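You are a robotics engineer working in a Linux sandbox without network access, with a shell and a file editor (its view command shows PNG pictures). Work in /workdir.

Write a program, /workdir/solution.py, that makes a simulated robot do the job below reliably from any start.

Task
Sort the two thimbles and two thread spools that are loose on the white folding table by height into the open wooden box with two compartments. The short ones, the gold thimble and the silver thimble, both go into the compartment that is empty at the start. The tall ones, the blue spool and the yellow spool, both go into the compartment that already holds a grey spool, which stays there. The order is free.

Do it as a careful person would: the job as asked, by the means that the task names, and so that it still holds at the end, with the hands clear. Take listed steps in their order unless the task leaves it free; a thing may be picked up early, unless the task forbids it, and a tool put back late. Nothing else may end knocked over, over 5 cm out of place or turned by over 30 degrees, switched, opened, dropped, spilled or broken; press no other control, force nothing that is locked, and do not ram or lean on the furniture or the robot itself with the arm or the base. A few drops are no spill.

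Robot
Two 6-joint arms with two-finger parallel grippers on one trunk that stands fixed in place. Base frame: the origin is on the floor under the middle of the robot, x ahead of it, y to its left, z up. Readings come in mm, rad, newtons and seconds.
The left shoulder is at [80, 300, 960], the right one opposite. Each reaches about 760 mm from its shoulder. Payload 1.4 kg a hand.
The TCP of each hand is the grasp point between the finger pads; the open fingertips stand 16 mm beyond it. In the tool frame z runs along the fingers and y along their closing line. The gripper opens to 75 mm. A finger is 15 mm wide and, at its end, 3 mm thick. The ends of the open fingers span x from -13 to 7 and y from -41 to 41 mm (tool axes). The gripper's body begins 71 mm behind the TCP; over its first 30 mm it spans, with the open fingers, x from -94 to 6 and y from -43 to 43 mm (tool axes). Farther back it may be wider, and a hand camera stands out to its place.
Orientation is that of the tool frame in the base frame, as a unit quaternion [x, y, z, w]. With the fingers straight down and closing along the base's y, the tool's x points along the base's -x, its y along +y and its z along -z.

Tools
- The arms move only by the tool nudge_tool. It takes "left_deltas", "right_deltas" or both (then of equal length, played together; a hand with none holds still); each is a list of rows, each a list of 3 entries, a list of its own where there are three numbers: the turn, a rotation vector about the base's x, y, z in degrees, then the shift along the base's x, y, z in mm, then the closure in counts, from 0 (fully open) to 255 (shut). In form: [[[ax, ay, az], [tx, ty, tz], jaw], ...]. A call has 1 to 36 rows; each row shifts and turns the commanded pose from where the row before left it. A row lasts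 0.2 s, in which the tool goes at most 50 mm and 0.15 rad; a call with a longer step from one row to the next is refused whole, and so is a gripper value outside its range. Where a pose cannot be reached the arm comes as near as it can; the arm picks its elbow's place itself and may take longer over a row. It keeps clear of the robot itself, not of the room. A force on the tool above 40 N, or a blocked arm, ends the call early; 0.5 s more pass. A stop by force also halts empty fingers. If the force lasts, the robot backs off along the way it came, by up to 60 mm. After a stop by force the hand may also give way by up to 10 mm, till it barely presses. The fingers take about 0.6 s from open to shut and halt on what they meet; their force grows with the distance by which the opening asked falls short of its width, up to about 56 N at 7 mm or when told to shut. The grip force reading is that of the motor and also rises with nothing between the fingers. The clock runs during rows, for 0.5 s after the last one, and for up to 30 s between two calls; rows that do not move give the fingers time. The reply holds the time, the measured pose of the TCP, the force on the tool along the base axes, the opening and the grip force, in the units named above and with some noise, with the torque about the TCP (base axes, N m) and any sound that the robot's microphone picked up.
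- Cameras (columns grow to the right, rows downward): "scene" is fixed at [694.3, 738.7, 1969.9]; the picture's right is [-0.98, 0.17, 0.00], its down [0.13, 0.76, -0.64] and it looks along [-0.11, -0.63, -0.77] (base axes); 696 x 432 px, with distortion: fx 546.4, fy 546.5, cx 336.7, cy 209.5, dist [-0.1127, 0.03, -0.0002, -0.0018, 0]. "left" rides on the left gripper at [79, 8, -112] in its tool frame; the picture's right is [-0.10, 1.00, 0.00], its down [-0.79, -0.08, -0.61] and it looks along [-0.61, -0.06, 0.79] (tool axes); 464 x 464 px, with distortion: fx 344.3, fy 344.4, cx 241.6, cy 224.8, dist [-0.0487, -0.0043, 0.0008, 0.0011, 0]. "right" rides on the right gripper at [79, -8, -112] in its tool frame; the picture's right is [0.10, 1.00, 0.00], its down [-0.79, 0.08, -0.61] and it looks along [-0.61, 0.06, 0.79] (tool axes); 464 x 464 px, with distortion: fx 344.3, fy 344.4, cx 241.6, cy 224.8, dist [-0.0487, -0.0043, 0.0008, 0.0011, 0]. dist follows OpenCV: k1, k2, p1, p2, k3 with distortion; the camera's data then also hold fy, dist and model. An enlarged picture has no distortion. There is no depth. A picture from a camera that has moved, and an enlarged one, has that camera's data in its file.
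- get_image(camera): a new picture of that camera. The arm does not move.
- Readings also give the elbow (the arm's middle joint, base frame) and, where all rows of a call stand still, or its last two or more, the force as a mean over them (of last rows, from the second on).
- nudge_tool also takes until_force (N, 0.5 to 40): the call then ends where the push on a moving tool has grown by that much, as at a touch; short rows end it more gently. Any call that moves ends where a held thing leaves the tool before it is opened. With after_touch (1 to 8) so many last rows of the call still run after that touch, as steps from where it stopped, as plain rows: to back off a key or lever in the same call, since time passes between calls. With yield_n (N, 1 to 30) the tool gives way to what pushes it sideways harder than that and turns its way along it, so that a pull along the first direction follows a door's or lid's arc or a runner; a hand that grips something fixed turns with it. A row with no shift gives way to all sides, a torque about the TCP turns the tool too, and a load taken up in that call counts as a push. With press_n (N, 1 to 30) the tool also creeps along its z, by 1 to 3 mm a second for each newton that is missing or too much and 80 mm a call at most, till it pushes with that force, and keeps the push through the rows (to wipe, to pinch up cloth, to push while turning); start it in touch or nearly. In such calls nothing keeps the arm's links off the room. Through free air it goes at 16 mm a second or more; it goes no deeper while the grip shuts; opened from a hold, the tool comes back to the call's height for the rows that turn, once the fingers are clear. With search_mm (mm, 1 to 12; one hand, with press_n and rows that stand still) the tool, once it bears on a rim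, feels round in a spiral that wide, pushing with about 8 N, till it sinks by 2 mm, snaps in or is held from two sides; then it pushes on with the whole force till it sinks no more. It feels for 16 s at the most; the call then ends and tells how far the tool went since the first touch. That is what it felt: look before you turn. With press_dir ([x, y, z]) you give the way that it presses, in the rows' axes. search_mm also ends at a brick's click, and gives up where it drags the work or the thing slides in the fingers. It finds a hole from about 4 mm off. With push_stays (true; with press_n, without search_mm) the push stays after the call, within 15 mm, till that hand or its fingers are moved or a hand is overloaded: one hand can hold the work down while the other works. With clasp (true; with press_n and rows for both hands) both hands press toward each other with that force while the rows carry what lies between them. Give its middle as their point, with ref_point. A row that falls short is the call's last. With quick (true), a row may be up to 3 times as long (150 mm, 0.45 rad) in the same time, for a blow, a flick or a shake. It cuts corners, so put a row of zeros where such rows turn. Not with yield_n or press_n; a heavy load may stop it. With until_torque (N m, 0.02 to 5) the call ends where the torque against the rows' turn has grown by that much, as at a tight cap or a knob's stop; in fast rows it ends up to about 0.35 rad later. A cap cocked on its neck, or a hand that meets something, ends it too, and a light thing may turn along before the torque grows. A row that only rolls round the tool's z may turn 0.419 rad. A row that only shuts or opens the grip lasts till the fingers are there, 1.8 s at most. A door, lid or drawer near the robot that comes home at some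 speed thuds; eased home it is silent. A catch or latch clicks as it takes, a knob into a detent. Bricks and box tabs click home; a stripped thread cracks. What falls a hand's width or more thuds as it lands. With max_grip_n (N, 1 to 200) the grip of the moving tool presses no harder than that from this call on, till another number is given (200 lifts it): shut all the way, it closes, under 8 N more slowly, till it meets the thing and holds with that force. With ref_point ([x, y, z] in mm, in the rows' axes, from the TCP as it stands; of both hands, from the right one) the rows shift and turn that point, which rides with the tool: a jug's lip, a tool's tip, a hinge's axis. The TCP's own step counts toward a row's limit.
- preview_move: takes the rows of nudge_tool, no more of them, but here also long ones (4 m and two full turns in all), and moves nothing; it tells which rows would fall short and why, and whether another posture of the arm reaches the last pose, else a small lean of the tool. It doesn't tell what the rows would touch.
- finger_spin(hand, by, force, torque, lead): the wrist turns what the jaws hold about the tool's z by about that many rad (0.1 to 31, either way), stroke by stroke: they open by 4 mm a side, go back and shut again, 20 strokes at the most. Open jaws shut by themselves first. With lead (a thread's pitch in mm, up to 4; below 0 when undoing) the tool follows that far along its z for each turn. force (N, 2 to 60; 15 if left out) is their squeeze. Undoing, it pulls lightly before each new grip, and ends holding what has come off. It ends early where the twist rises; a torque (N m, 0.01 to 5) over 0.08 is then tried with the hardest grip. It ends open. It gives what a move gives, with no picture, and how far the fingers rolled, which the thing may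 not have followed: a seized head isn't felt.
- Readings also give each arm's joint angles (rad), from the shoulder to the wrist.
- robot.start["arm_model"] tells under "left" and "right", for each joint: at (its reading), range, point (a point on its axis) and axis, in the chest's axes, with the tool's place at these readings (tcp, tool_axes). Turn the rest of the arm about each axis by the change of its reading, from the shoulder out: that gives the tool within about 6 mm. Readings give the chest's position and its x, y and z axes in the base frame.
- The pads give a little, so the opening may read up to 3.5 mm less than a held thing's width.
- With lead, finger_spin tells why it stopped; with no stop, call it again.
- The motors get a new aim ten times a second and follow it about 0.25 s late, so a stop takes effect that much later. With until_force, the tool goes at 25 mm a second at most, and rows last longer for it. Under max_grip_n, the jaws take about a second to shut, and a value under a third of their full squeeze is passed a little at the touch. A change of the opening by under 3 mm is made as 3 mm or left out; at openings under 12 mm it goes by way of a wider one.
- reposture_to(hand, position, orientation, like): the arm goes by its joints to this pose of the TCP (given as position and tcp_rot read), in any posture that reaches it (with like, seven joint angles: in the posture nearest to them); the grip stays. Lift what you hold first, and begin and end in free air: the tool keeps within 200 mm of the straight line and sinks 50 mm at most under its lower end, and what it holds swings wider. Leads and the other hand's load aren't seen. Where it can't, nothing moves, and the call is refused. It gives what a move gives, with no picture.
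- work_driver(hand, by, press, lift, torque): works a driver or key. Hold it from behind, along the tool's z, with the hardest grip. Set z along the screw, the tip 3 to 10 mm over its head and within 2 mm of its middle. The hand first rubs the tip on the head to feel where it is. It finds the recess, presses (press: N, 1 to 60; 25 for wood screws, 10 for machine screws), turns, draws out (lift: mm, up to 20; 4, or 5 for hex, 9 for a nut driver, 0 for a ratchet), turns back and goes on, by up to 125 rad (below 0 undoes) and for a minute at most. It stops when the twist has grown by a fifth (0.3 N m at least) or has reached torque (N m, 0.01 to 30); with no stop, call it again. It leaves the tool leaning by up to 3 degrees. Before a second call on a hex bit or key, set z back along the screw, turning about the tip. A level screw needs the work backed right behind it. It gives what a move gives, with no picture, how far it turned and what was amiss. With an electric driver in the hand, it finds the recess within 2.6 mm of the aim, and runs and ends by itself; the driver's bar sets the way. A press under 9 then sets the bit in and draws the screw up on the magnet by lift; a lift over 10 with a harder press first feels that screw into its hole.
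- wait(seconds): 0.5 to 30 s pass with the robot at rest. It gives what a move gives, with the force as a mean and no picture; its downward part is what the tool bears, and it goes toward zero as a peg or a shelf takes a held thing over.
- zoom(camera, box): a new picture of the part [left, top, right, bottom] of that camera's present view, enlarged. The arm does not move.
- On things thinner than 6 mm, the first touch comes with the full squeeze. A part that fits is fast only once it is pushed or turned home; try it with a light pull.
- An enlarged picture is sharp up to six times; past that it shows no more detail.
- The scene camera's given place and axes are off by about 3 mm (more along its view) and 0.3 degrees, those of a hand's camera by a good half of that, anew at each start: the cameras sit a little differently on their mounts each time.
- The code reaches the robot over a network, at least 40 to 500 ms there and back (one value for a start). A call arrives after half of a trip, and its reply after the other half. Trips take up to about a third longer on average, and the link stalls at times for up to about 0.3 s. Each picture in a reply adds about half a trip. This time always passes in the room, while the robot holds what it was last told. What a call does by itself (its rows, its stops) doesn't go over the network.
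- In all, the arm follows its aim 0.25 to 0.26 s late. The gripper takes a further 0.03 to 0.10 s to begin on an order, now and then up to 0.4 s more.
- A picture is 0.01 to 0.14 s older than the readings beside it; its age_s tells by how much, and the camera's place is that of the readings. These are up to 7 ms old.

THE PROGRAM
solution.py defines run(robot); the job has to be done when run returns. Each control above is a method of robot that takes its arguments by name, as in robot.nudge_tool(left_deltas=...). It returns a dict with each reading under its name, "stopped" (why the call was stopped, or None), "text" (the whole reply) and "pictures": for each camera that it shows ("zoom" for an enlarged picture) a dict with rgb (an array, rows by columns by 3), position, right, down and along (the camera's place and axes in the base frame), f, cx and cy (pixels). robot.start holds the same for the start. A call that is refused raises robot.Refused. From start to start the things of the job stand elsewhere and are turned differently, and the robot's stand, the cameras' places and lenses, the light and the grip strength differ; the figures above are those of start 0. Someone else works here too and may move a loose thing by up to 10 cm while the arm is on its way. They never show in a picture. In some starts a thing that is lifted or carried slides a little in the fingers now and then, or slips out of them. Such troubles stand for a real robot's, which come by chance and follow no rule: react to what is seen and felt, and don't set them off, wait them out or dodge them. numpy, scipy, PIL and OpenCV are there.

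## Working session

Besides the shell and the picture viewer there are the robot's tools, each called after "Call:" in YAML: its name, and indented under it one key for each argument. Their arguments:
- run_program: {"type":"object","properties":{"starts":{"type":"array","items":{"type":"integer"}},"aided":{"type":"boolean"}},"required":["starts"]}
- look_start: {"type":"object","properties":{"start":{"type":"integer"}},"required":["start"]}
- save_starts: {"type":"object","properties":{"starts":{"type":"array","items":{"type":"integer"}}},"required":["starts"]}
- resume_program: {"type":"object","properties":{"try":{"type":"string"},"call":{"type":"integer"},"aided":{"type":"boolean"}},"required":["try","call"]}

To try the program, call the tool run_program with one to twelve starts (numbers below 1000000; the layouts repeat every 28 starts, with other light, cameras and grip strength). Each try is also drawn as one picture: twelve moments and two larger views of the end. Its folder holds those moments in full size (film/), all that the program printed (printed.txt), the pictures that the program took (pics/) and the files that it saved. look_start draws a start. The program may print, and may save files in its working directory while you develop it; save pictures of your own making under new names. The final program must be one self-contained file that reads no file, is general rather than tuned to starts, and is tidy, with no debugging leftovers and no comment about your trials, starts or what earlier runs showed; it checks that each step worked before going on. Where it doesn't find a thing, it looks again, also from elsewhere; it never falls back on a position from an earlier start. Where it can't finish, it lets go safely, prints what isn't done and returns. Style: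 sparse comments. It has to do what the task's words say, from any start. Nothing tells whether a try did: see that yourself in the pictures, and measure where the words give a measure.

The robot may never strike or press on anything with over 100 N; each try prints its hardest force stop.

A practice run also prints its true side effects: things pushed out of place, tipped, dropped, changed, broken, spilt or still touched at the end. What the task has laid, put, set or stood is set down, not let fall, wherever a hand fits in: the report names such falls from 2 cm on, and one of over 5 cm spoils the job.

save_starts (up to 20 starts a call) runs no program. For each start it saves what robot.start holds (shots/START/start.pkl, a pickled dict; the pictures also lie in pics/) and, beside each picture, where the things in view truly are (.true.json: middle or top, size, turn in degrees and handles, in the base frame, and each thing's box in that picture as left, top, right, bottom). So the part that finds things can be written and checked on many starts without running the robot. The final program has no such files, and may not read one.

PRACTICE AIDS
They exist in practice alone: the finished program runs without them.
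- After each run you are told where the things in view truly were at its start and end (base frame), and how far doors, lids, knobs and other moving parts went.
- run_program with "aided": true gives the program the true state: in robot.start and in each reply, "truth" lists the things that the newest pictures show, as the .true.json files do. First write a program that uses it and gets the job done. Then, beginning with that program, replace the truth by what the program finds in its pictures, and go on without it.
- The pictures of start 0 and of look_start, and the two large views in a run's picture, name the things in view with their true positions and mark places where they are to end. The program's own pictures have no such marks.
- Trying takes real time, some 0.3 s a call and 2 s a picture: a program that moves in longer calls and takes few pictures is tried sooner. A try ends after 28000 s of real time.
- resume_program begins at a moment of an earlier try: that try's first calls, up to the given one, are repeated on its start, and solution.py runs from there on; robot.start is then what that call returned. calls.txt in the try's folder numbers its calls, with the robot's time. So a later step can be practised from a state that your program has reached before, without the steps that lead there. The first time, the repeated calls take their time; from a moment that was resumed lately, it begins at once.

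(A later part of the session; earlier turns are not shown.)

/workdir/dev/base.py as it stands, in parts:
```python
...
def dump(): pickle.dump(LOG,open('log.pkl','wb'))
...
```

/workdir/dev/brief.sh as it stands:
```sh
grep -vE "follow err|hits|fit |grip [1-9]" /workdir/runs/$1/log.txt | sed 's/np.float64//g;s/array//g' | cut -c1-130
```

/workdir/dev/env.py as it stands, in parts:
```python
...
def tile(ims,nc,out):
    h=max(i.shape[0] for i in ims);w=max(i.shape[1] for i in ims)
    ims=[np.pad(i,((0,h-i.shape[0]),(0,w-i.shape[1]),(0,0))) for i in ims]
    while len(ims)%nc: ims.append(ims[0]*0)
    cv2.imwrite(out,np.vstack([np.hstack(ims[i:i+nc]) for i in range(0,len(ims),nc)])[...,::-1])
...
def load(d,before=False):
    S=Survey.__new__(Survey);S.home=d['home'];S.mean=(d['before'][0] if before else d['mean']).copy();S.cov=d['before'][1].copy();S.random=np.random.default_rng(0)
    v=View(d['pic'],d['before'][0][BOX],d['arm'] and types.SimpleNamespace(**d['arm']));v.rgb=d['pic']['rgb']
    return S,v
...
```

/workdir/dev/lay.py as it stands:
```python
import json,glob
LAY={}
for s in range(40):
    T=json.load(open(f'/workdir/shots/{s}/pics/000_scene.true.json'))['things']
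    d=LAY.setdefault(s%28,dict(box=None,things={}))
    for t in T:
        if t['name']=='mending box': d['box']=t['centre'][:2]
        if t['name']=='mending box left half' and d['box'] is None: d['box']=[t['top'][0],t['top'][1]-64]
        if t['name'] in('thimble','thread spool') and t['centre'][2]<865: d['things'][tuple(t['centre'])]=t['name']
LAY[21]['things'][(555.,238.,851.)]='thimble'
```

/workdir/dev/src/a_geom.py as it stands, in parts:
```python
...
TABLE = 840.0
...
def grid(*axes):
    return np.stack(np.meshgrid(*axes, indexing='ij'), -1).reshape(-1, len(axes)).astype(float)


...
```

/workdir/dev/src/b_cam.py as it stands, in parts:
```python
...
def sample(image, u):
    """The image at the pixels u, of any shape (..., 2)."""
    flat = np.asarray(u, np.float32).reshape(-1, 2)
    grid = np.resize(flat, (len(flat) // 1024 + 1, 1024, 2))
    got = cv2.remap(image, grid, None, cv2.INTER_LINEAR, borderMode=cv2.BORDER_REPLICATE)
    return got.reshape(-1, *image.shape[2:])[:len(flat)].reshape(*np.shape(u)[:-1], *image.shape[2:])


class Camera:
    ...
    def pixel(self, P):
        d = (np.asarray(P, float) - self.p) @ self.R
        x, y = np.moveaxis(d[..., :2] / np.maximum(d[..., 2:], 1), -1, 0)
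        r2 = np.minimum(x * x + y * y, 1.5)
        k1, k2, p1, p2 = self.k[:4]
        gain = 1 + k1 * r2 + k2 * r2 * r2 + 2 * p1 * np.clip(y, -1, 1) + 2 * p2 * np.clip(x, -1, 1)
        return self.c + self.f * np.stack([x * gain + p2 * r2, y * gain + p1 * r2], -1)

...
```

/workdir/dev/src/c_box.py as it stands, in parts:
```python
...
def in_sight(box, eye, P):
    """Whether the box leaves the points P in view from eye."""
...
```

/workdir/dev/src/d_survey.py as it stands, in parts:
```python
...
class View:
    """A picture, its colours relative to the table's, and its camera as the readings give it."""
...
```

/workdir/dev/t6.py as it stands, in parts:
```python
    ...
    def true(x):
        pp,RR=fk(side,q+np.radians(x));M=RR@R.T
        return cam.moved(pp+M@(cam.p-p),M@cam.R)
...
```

```bash
cd /workdir/dev; sh brief.sh 013_start25 | head -90; ls /workdir/runs/013_start25 /workdir/shots/13; cat /workdir/shots/13/pics/*scene.true.json | head -c 1500
```

```text
#0 t0 (0) find_box
#13 t29 (53) scan
#18 t36 (71) stow grey[835 108] 0.91
  goal [621.6  69.9  -0. ]
#19 t36 (99) take left blue[602  67] 0.60 tilt40 w56
  #27 grip 0 -> 30.1 at [601.   68.7 881.4]
#28 t68 (138) unload
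  setting None
  setting ('fall', (1.0), ([-197.6,  168.9,    0. ]), ([605.7, 320. , 840. ]), 'tilt 40')
#34 t81 (168) take right yell[707 -36] 0.68 tilt54 w56
  TROUBLE the yellow spool is not where it was
#38 t95 (192) recover
#38 t95 (195) take left yell[666  45] 0.77 tilt44 w56
  #47 grip 0 -> 29.0 at [662.3  48.5 877.2]
#48 t123 (246) unload
  setting None
  setting ('fall', (1.0), ([-107.6,  184.7,    0. ]), ([695.7, 335. , 840. ]), 'tilt 44')
#56 t137 (279) haul [621.6  69.9  -0. ]
  #61 grip 0 -> 6.8 at [794.8 278.5 917.2]
#73 t189 (431) take left silv[556 240] 0.47 tilt40 w45
  #81 grip 0 -> 17.5 at [553.8 244.2 856. ]
#82 t210 (471) unload
  setting ('fall', (1.0), ([24., 72.,  6.]), ([652. , 151.1, 846. ]), 'tilt 36')
#86 t223 (503) find_box
#98 t250 (568) stow silv[652 144] 0.00
#98 t250 (569) take left gold[769 390] 0.91 tilt54 w44
  TROUBLE the way is out of reach for the left arm
#103 t260 (587) recover
#104 t263 (592) take left gold[771 388] 0.91 tilt56 w44
  TROUBLE the way to the gold thimble is not free
#109 t269 (604) recover
#110 t271 (610) take left gold[773 389] 0.91 tilt56 w29
  TROUBLE the way to the gold thimble is not free
#113 t276 (619) recover
#113 t276 (619) take left gold[772 387] 0.91 tilt56 w44
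  TROUBLE the gold thimble is not where it was
#123 t290 (649) recover
#124 t293 (655) take left blue[607 322] 0.00 tilt40 w56
  #132 grip 0 -> 30.1 at [604.  319.1 881.2]
#133 t311 (693) unload
  setting ('fall', (1.0), ([ 24., -90.,   6.]), ([658.9, -11. , 846. ]), 'tilt 56')
#143 t333 (742) stow blue[668 -16] 0.00
#143 t333 (742) take left yell[705 339] 0.66 tilt40 w56
  #158 grip 0 -> 29.0 at [695.8 341.9 872.9]
#159 t360 (794) unload
  setting ('fall', (1.0), ([ -0., -72.,   6.]), ([634.3,   6.4, 846. ]), 'tilt 40')
#171 t384 (855) stow yell[641  -1] 0.00
#171 t384 (856) take left gold[773 387] 0.94 tilt56 w44
  TROUBLE the gold thimble is not where it was
#181 t405 (892) recover
  goal [631.8  59.2   0. ]
#183 t408 (899) haul [631.8  59.2   0. ]
  #188 grip 0 -> 7.9 at [592.9  77.7 911.6]
  goal [628.1  44.7   0.1]
#196 t436 (965) haul [628.1  44.7   0.1]
  #201 grip 0 -> 7.9 at [594.8  62.6 911.7]
  goal [604.   49.1   0.1]
#209 t464 (1028) haul [604.   49.1   0.1]
  #215 grip 0 -> 7.9 at [582.7  47.7 913.3]
  goal [612.   70.7   0.1]
#224 t498 (1105) haul [612.   70.7   0.1]
  #229 grip 0 -> 7.9 at [573.9  48.2 911.6]
  goal [614.2  83.7   0.1]
#237 t528 (1173) haul [614.2  83.7   0.1]
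  #242 grip 0 -> 7.9 at [579.8  62.6 911.3]
  goal [596.4  77.3   0. ]
#252 t559 (1243) haul [596.4  77.3   0. ]
  #260 grip 0 -> 7.9 at [584.6  77.4 915.2]
  goal [589.9  78.1   0.1]
#270 t594 (1323) haul [589.9  78.1   0.1]
  #276 grip 0 -> 7.9 at [585.1  77.7 911.4]
  goal [598.1  59.5   0.1]
#285 t626 (1397) haul [598.1  59.5   0.1]
  #291 grip 0 -> 7.9 at [574.4  77.9 911. ]
  goal [594.4  82.6   0.1]
#299 t656 (1463) haul [594.4  82.6   0.1]
  #304 grip 0 -> 7.9 at [574.3  61.4 910.3]
  goal [595.4  98.6   0.1]
#314 t687 (1536) haul [595.4  98.6   0.1]
  #319 grip 0 -> 7.9 at [585.   78.7 912.7]
  goal [597.2  72.3   0.1]
#329 t717 (1608) haul [597.2  72.3   0.1]
  #335 grip 0 -> 7.9 at [581.5  90.9 911.4]
  goal [593.6  92.8   0.1]
#343 t746 (1672) haul [593.6  92.8   0.1]
  #348 grip 0 -> 7.9 at [583.9  72.8 908.5]
  goal [594.5 111.    0. ]
#358 t777 (1744) haul [594.5 111.    0. ]
  #366 grip 0 -> 7.9 at [591.2  91.2 908.4]
  goal [597.7  88.8   0. ]
/workdir/runs/013_start25:
calls.txt
film
film.png
log.txt
pics
printed.txt
solution.py
views.pkl

/workdir/shots/13:
pics
start.pkl
{"time_s": 0.0, "things": [{"name": "thimble", "centre": [761.0, 289.0, 851.0], "size": [19.0, 19.0, 22.0], "yaw": 5.0, "tilt": 0, "foot_top_z": [840.0, 862.0], "box": [210, 356, 222, 372]}, {"name": "thread spool", "centre": [625.0, 39.0, 862.0], "size": [31.0, 29.0, 44.0], "yaw": 13.0, "tilt": 0, "foot_top_z": [840.0, 884.0], "box": [327, 249, 344, 278]}, {"name": "thimble", "centre": [650.0, 185.0, 851.0], "size": [19.0, 19.0, 22.0], "yaw": -107.0, "tilt": 0, "foot_top_z": [840.0, 862.0], "box": [296, 319, 307, 334]}, {"name": "thread spool", "centre": [685.0, -116.0, 862.0], "size": [31.0, 29.0, 44.0], "yaw": 50.0, "tilt": 0, "foot_top_z": [840.0, 884.0], "box": [317, 198, 331, 223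]}, {"name": "bandanna", "centre": [635.0, 492.0, 841.0], "corners": [[534.0, 583.0, 841.0], [545.0, 386.0, 841.0], [743.0, 397.0, 841.0], [732.0, 594.0, 841.0]], "top_z": 843.0, "own_corners": [[743.0, 397.0, 841.0], [732.0, 594.0, 841.0], [534.0, 583.0, 841.0], [545.0, 386.0, 841.0]], "lies_open": 1.0, "box": [194, 430, 288, 448]}, {"name": "pillow slip", "centre": [717.0, -320.0, 841.0], "corners": [[541.0, -187.0, 841.0], [538.0, -450.0, 843.0], [901.0, -459.0, 841.0], [903.0, -196.0, 841.0]], "top_z": 843.0, "own_corners": [[901.0, -459.0, 841.0], [903.0, -196.0, 841.0], [541.0, -187.0, 841.0], [538.0, -450.0, 843.0]], "lies_open": 1.0, "box": [242, 132, 409, 208]}, {"name": "folding table odd sock drawer", "centre": [685.0, -450.0, 734.0], "handles": [[499.0, -450.0, 750.0]], "moves": "sli
```

```bash
cd /workdir/dev; sed 's/np.float64//g;s/array//g' ../runs/013_start25/log.txt | cut -c1-140 | awk '/#82 t210/,/#124 t293/' ; echo ...; sed 's/np.float64//g;s/array//g' ../runs/013_start25/log.txt | cut -c1-140 | tail -48
```

```text
#82 t210 (471) unload
  setting ('fall', (1.0), ([24., 72.,  6.]), ([652. , 151.1, 846. ]), 'tilt 36')
  #84 fit left False - box [631.4  78.1   2.7]
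  #84 hits
  #85 fit None False 58/147 z1 box [631.4  78.1   2.7]
#86 t223 (503) find_box
  #87 fit None True 140/177 z1 box [631.3  77.1   2.5]
  #90 follow err [-1.1  1.8  0.6]
  #92 follow err [ 0.3 -2.  -1. ]
  #93 follow err [ 2.8 -0.2  7.7]
  #94 grip 26 -> 26.6 at [649.6 148.4 872.8]
  #96 grip 60 -> 59.6 at [625.7 150.1 959.2]
  #98 fit left True 30/31 z5 box [631.   78.    2.4]
  #98 hits yell[708 338] 0.62, silv[652 143] 0.48,
#98 t250 (568) stow silv[652 144] 0.00
#98 t250 (569) take left gold[769 390] 0.91 tilt54 w44
  #100 grip 44 -> 43.7 at [703.2 375.7 922.7]
  #101 fit left False - box [631.   78.    2.4]
  #101 hits gold[772 387] 0.96, yell[701 340] 0.51,
  #102 follow err [ 1.1 -0.4  0.5]
  #103 fit left False - box [631.   78.    2.4]
  #103 hits gold[777 390] 0.95,
  TROUBLE the way is out of reach for the left arm
#103 t260 (587) recover
#104 t263 (592) take left gold[771 388] 0.91 tilt56 w44
  #106 grip 44 -> 43.7 at [703.  372.5 930.3]
  #107 fit left False - box [631.   78.    2.4]
  #107 hits gold[775 387] 0.95, yell[706 340] 0.49,
  #108 follow err [-1.8  1.3 -0.1]
  #109 fit left False - box [631.   78.    2.4]
  #109 hits gold[778 391] 0.95, yell[724 338] 0.47,
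  TROUBLE the way to the gold thimble is not free
#109 t269 (604) recover
#110 t271 (610) take left gold[773 389] 0.91 tilt56 w29
  #112 grip 29 -> 29.3 at [705.5 393.9 927.4]
  #113 fit left False - box [631.   78.    2.4]
  #113 hits gold[771 386] 0.96, yell[702 341] 0.66,
  TROUBLE the way to the gold thimble is not free
#113 t276 (619) recover
#113 t276 (619) take left gold[772 387] 0.91 tilt56 w44
  #115 grip 44 -> 44.3 at [703.9 370.8 928.4]
  #116 fit left False - box [631.   78.    2.4]
  #116 hits gold[775 387] 0.95, yell[705 340] 0.49,
  #117 follow err [ 1.5 -1.   1.8]
  #118 fit left False - box [631.   78.    2.4]
  #118 hits gold[779 392] 0.95,
  #122 follow err [2.5 1.1 5.4]
  #123 fit left False - box [631.   78.    2.4]
  #123 hits gold[836 400] 0.61,
  TROUBLE the gold thimble is not where it was
#123 t290 (649) recover
#124 t293 (655) take left blue[607 322] 0.00 tilt40 w56
...
  #511 grip 0 -> 7.9 at [591.7 166.2 911.4]
  #515 follow err [-0.8 -5.  -1.2]
  #517 grip 40 -> 40.0 at [589.9 178.5 911.6]
  #520 fit None True 114/146 z0 box [584.6 178.7  -2. ]
#520 t1087 (2442) take left gold[767 385] 0.58 tilt54 w44
  #522 grip 44 -> 43.9 at [697.9 375.2 926.4]
  #523 fit left False - box [584.6 178.7  -2. ]
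  #523 hits gold[770 387] 0.96,
  #527 follow err [-5.4  0.  -3.1]
  #528 fit left False - box [584.6 178.7  -2. ]
  #528 hits gold[773 389] 0.95,
  TROUBLE the way is out of reach for the left arm
#528 t1102 (2467) recover
#529 t1104 (2471) take left gold[771 388] 0.58 tilt56 w44
  #531 grip 44 -> 43.9 at [700.1 381.1 922.8]
  #532 fit left False - box [584.6 178.7  -2. ]
  #532 hits gold[771 388] 0.95,
  #536 follow err [-5.6 -0.6 -5.6]
  #537 fit left False - box [584.6 178.7  -2. ]
  #537 hits gold[771 387] 0.94,
  #541 follow err [-4.7  1.   1.6]
  #542 fit left False - box [584.6 178.7  -2. ]
  #542 hits gold[781 391] 0.87,
  #546 follow err [-4.  -2.5  2. ]
  #547 grip 0 -> 17.3 at [761.7 385.7 859.6]
#548 t1135 (2527) unload
  setting ('fall', (1.0), ([ 0., 66.,  6.]), ([586.9, 244.7, 846. ]), 'tilt 36')
  #550 fit left True 42/44 z5 box [584.4 178.7  -2.1]
  #550 hits
  #554 follow err [-4.2  0.8 -2.6]
  #555 follow err [-1.7  0.2  0.5]
  #556 follow err [-1.1  0.2  0.1]
  #557 grip 26 -> 26.3 at [578.6 245.4 873. ]
  #559 grip 60 -> 60.3 at [556.5 248.4 973. ]
  #561 fit left False - box [584.4 178.7  -2.1]
  #561 hits
  #563 fit None True 114/147 z0 box [584.4 178.7  -2. ]
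  #563 hits gold[580 242] 0.75,
#563 t1162 (2585) stow gold[580 242] 0.75
#563 t1162 (2585) haul [801.8 149.4  -0. ]
  #565 grip 40 -> 40.0 at [539.  305.5 986.3]
  #566 fit left True 38/46 z3 box [584.4 178.8  -2. ]
  #566 hits
  #568 follow err [-2.2 -0.2 -0.7]
  #569 grip 0 -> 6.8 at [577.  305.3 916.7]
  #576 follow err [-4.4  0.6  6. ]
  #578 grip 40 -> 39.8 at [785.8 275.6 916.4]
  #581 fit None True 93/145 z0 box [791.6 144.8  -1.3]
```

```bash
cd /workdir/dev; cat mont.py; python - <<'E'
from env import *
import json
ims=[]
for s in (13,21,25,4,8,33):
    st=pickle.load(open(f'/workdir/shots/{s}/start.pkl','rb'))
    ims.append(cv2.resize(st['pictures']['scene']['rgb'],(522,324),interpolation=cv2.INTER_AREA))
tile(ims,3,'m0.png')
for s in range(28):
    T=json.load(open(f'/workdir/shots/{s}/pics/000_scene.true.json'))['things']
    print(s,[t['handles'][0][:2] for t in T if 'handles' in t and 'table' in t['name']][:1],end='; ')
E
```

```text
import sys
from PIL import Image, ImageDraw
out=sys.argv[1]; nc=int(sys.argv[2]); fs=sys.argv[3:]
ims=[Image.open(f).convert('RGB') for f in fs]
w=max(i.width for i in ims);h=max(i.height for i in ims)
W=Image.new('RGB',(w*nc,h*((len(ims)+nc-1)//nc)))
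for k,(i,f) in enumerate(zip(ims,fs)):
    ImageDraw.Draw(i).text((3,3),'/'.join(f.split('/')[-3::2]),fill=(255,0,255)); W.paste(i,(w*(k%nc),h*(k//nc)))
W.save(out)
0 [[549.0, 450.0]]; 1 [[499.0, 450.0]]; 2 [[499.0, -500.0]]; 3 [[499.0, 500.0]]; 4 [[499.0, -500.0]]; 5 [[499.0, -500.0]]; 6 [[549.0, -500.0]]; 7 [[499.0, -450.0]]; 8 [[499.0, -450.0]]; 9 [[499.0, -500.0]]; 10 [[499.0, 500.0]]; 11 [[499.0, -450.0]]; 12 [[499.0, -500.0]]; 13 [[499.0, -450.0]]; 14 [[499.0, 450.0]]; 15 [[499.0, -500.0]]; 16 [[499.0, -500.0]]; 17 [[549.0, -450.0]]; 18 [[499.0, 450.0]]; 19 [[499.0, 450.0]]; 20 [[499.0, -450.0]]; 21 [[499.0, -450.0]]; 22 [[499.0, -500.0]]; 23 [[499.0, 450.0]]; 24 [[549.0, 450.0]]; 25 [[499.0, -400.0]]; 26 [[499.0, 500.0]]; 27 [[499.0, -450.0]]; 
```

View /workdir/dev/m0.png

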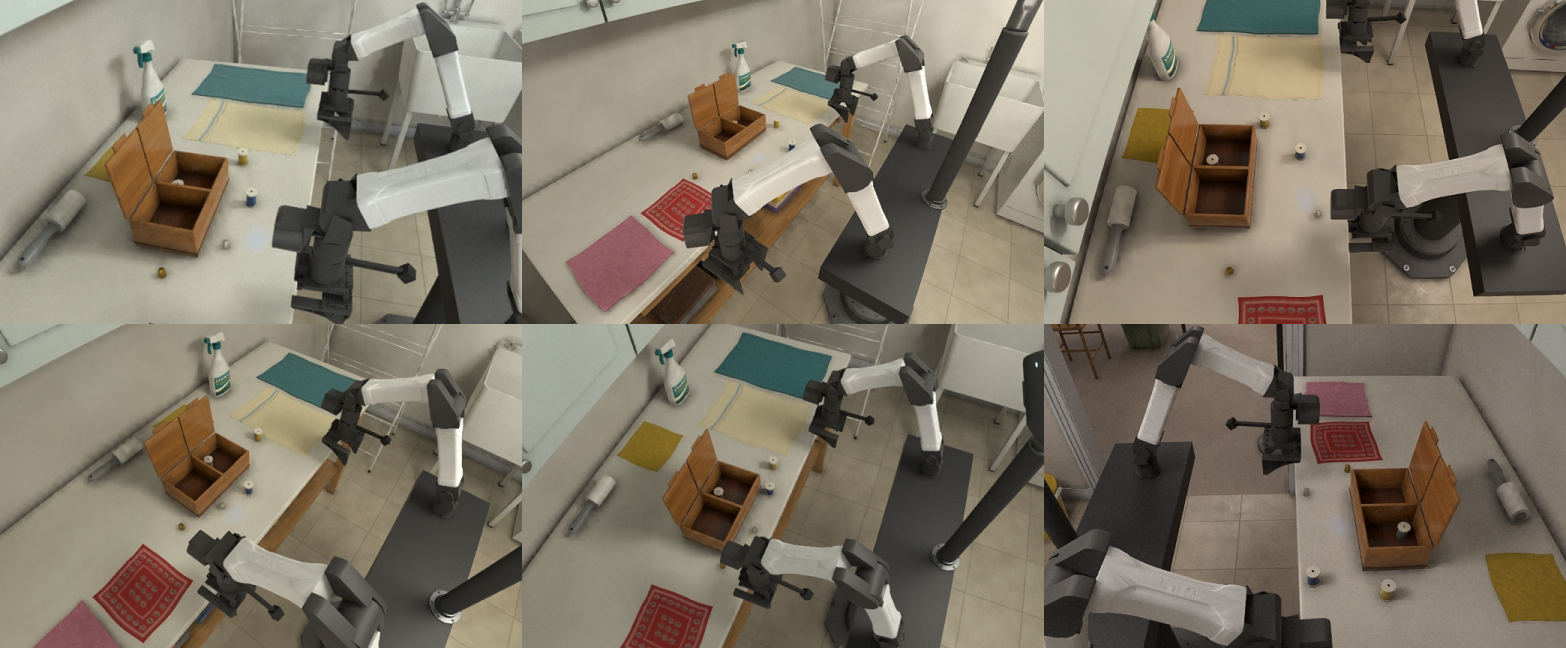

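```bash
cd /workdir/dev; python - <<'E'
from env import *
import json
C={}
for s in range(40):
  for f in glob.glob(f'/workdir/shots/{s}/pics/*.true.json'):
    for t in json.load(open(f))['things']:
        if 'corners' in t: C.setdefault(s%28,{})[t['name']]=np.array(t['corners'])[:,:2]
pickle.dump(C,open('cloths.pkl','wb'))
for s in range(28):
    near={n:c for n,c in C[s].items() if c[:,0].min()<860}
    L=min([(c[:,1].min(),n[:6],c[:,0].min()) for n,c in near.items() if c[:,1].mean()>50],default=None)
    R=max([(c[:,1].max(),n[:6],c[:,0].min()) for n,c in near.items() if c[:,1].mean()<50],default=None)
    print(s,LAY[s]['box'],L and (int(L[0]),L[1],int(L[2])),R and (int(R[0]),R[1],int(R[2])))
E
```

```text
0 [750.0, -31.0] (286, 'bandan', 584) (-287, 'pillow', 588)
1 [700.0, 48.0] (286, 'bandan', 534) (-287, 'pillow', 538)
2 [700.0, 3.0] (336, 'bandan', 534) (-237, 'pillow', 538)
3 [767.0, 50.0] (336, 'bandan', 534) (-237, 'pillow', 538)
4 [744.0, 50.0] (336, 'bandan', 534) (-237, 'pillow', 538)
5 [700.0, 91.0] (336, 'bandan', 534) (-237, 'pillow', 538)
6 [707.0, 50.0] (336, 'bandan', 584) (-237, 'pillow', 588)
7 [668.0, 100.0] (386, 'bandan', 534) (-187, 'pillow', 538)
8 [648.0, 100.0] (386, 'bandan', 534) (-187, 'pillow', 538)
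9 [662.0, 50.0] (336, 'bandan', 534) (-237, 'pillow', 538)
10 [700.0, 8.0] (336, 'bandan', 534) (-237, 'pillow', 538)
11 [653.0, 100.0] (386, 'bandan', 534) (-187, 'pillow', 538)
12 [700.0, 13.0] (336, 'bandan', 534) (-237, 'pillow', 538)
13 [777.0, 100.0] (386, 'bandan', 534) (-187, 'pillow', 538)
14 [700.0, -32.0] (286, 'bandan', 534) (-287, 'pillow', 538)
15 [700.0, 105.0] (336, 'bandan', 534) (-237, 'pillow', 538)
16 [646.0, 50.0] (336, 'bandan', 534) (-237, 'pillow', 538)
17 [750.0, 150.0] (386, 'bandan', 584) (-187, 'pillow', 588)
18 [779.0, 0.0] (286, 'bandan', 534) (-287, 'pillow', 538)
19 [642.0, 0.0] (286, 'bandan', 534) (-287, 'pillow', 538)
20 [700.0, 138.0] (386, 'bandan', 534) (-187, 'pillow', 538)
21 None (386, 'bandan', 534) (-187, 'pillow', 538)
22 None (336, 'bandan', 534) (-237, 'pillow', 538)
23 [700.0, 45.0] (286, 'bandan', 534) (-287, 'pillow', 538)
24 [690.0, 0.0] (286, 'bandan', 584) (-287, 'pillow', 588)
25 [802.0, 150.0] (436, 'bandan', 534) (-137, 'pillow', 538)
26 [641.0, 50.0] (336, 'bandan', 534) (-237, 'pillow', 538)
27 [662.0, 100.0] (386, 'bandan', 534) (-187, 'pillow', 538)
```

```bash
cd /workdir/dev; python - <<'E'
from env import *
C=pickle.load(open('cloths.pkl','rb'))
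LAY[21]['box']=[760,100];LAY[22]['box']=[780,50]
for s in (1,3,4,8,13,17,21,22,25,33,36,39):
    st=pickle.load(open(f'/workdir/shots/{s}/start.pkl','rb'))
    box=np.array([*LAY[s%28]['box'],0.]);v=View(st['pictures']['scene'],box);c=v.camera
    edge=C[s%28]['pillow slip'][:,1].max()
    out=[]
    for y in (edge-30,edge-10,edge+12,edge+35):
        P=grid(np.arange(600,700,10),[y],[TABLE]);P=P[in_sight(box,c.p,P)]
        col=np.log(sample(v.colour,c.pixel(P))+.04) if len(P) else np.zeros((1,3))
        out.append((round(float(np.median(np.ptp(col,axis=1))),2),round(float(np.median(col.mean(1))),2)))
    print(s,out)
E
```

```text
1 [(0.02, -0.12), (0.02, -0.12), (0.02, -0.12), (0.02, -0.09)]
3 [(0.18, -0.1), (0.17, -0.1), (0.01, -0.03), (0.01, -0.0)]
4 [(0.18, -0.08), (0.14, -0.11), (0.01, -0.01), (0.01, 0.01)]
8 [(0.16, 0.01), (0.17, 0.02), (0.01, 0.04), (0.0, 0.05)]
13 [(0.16, -0.0), (0.14, -0.0), (0.01, 0.03), (0.01, 0.03)]
17 [(0.16, 0.01), (0.12, -0.0), (0.0, 0.05), (0.01, 0.04)]
21 [(0.15, -0.0), (0.15, 0.0), (0.05, -0.0), (0.0, 0.04)]
22 [(0.01, -0.02), (0.01, -0.02), (0.01, -0.01), (0.01, 0.01)]
25 [(0.15, 0.05), (0.14, 0.02), (0.0, 0.05), (0.0, 0.04)]
33 [(0.01, -0.03), (0.02, -0.03), (0.01, -0.03), (0.01, -0.01)]
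36 [(0.16, 0.01), (0.12, -0.06), (0.01, 0.04), (0.01, 0.04)]
39 [(0.16, 0.02), (0.17, 0.01), (0.01, 0.06), (0.01, 0.05)]
```

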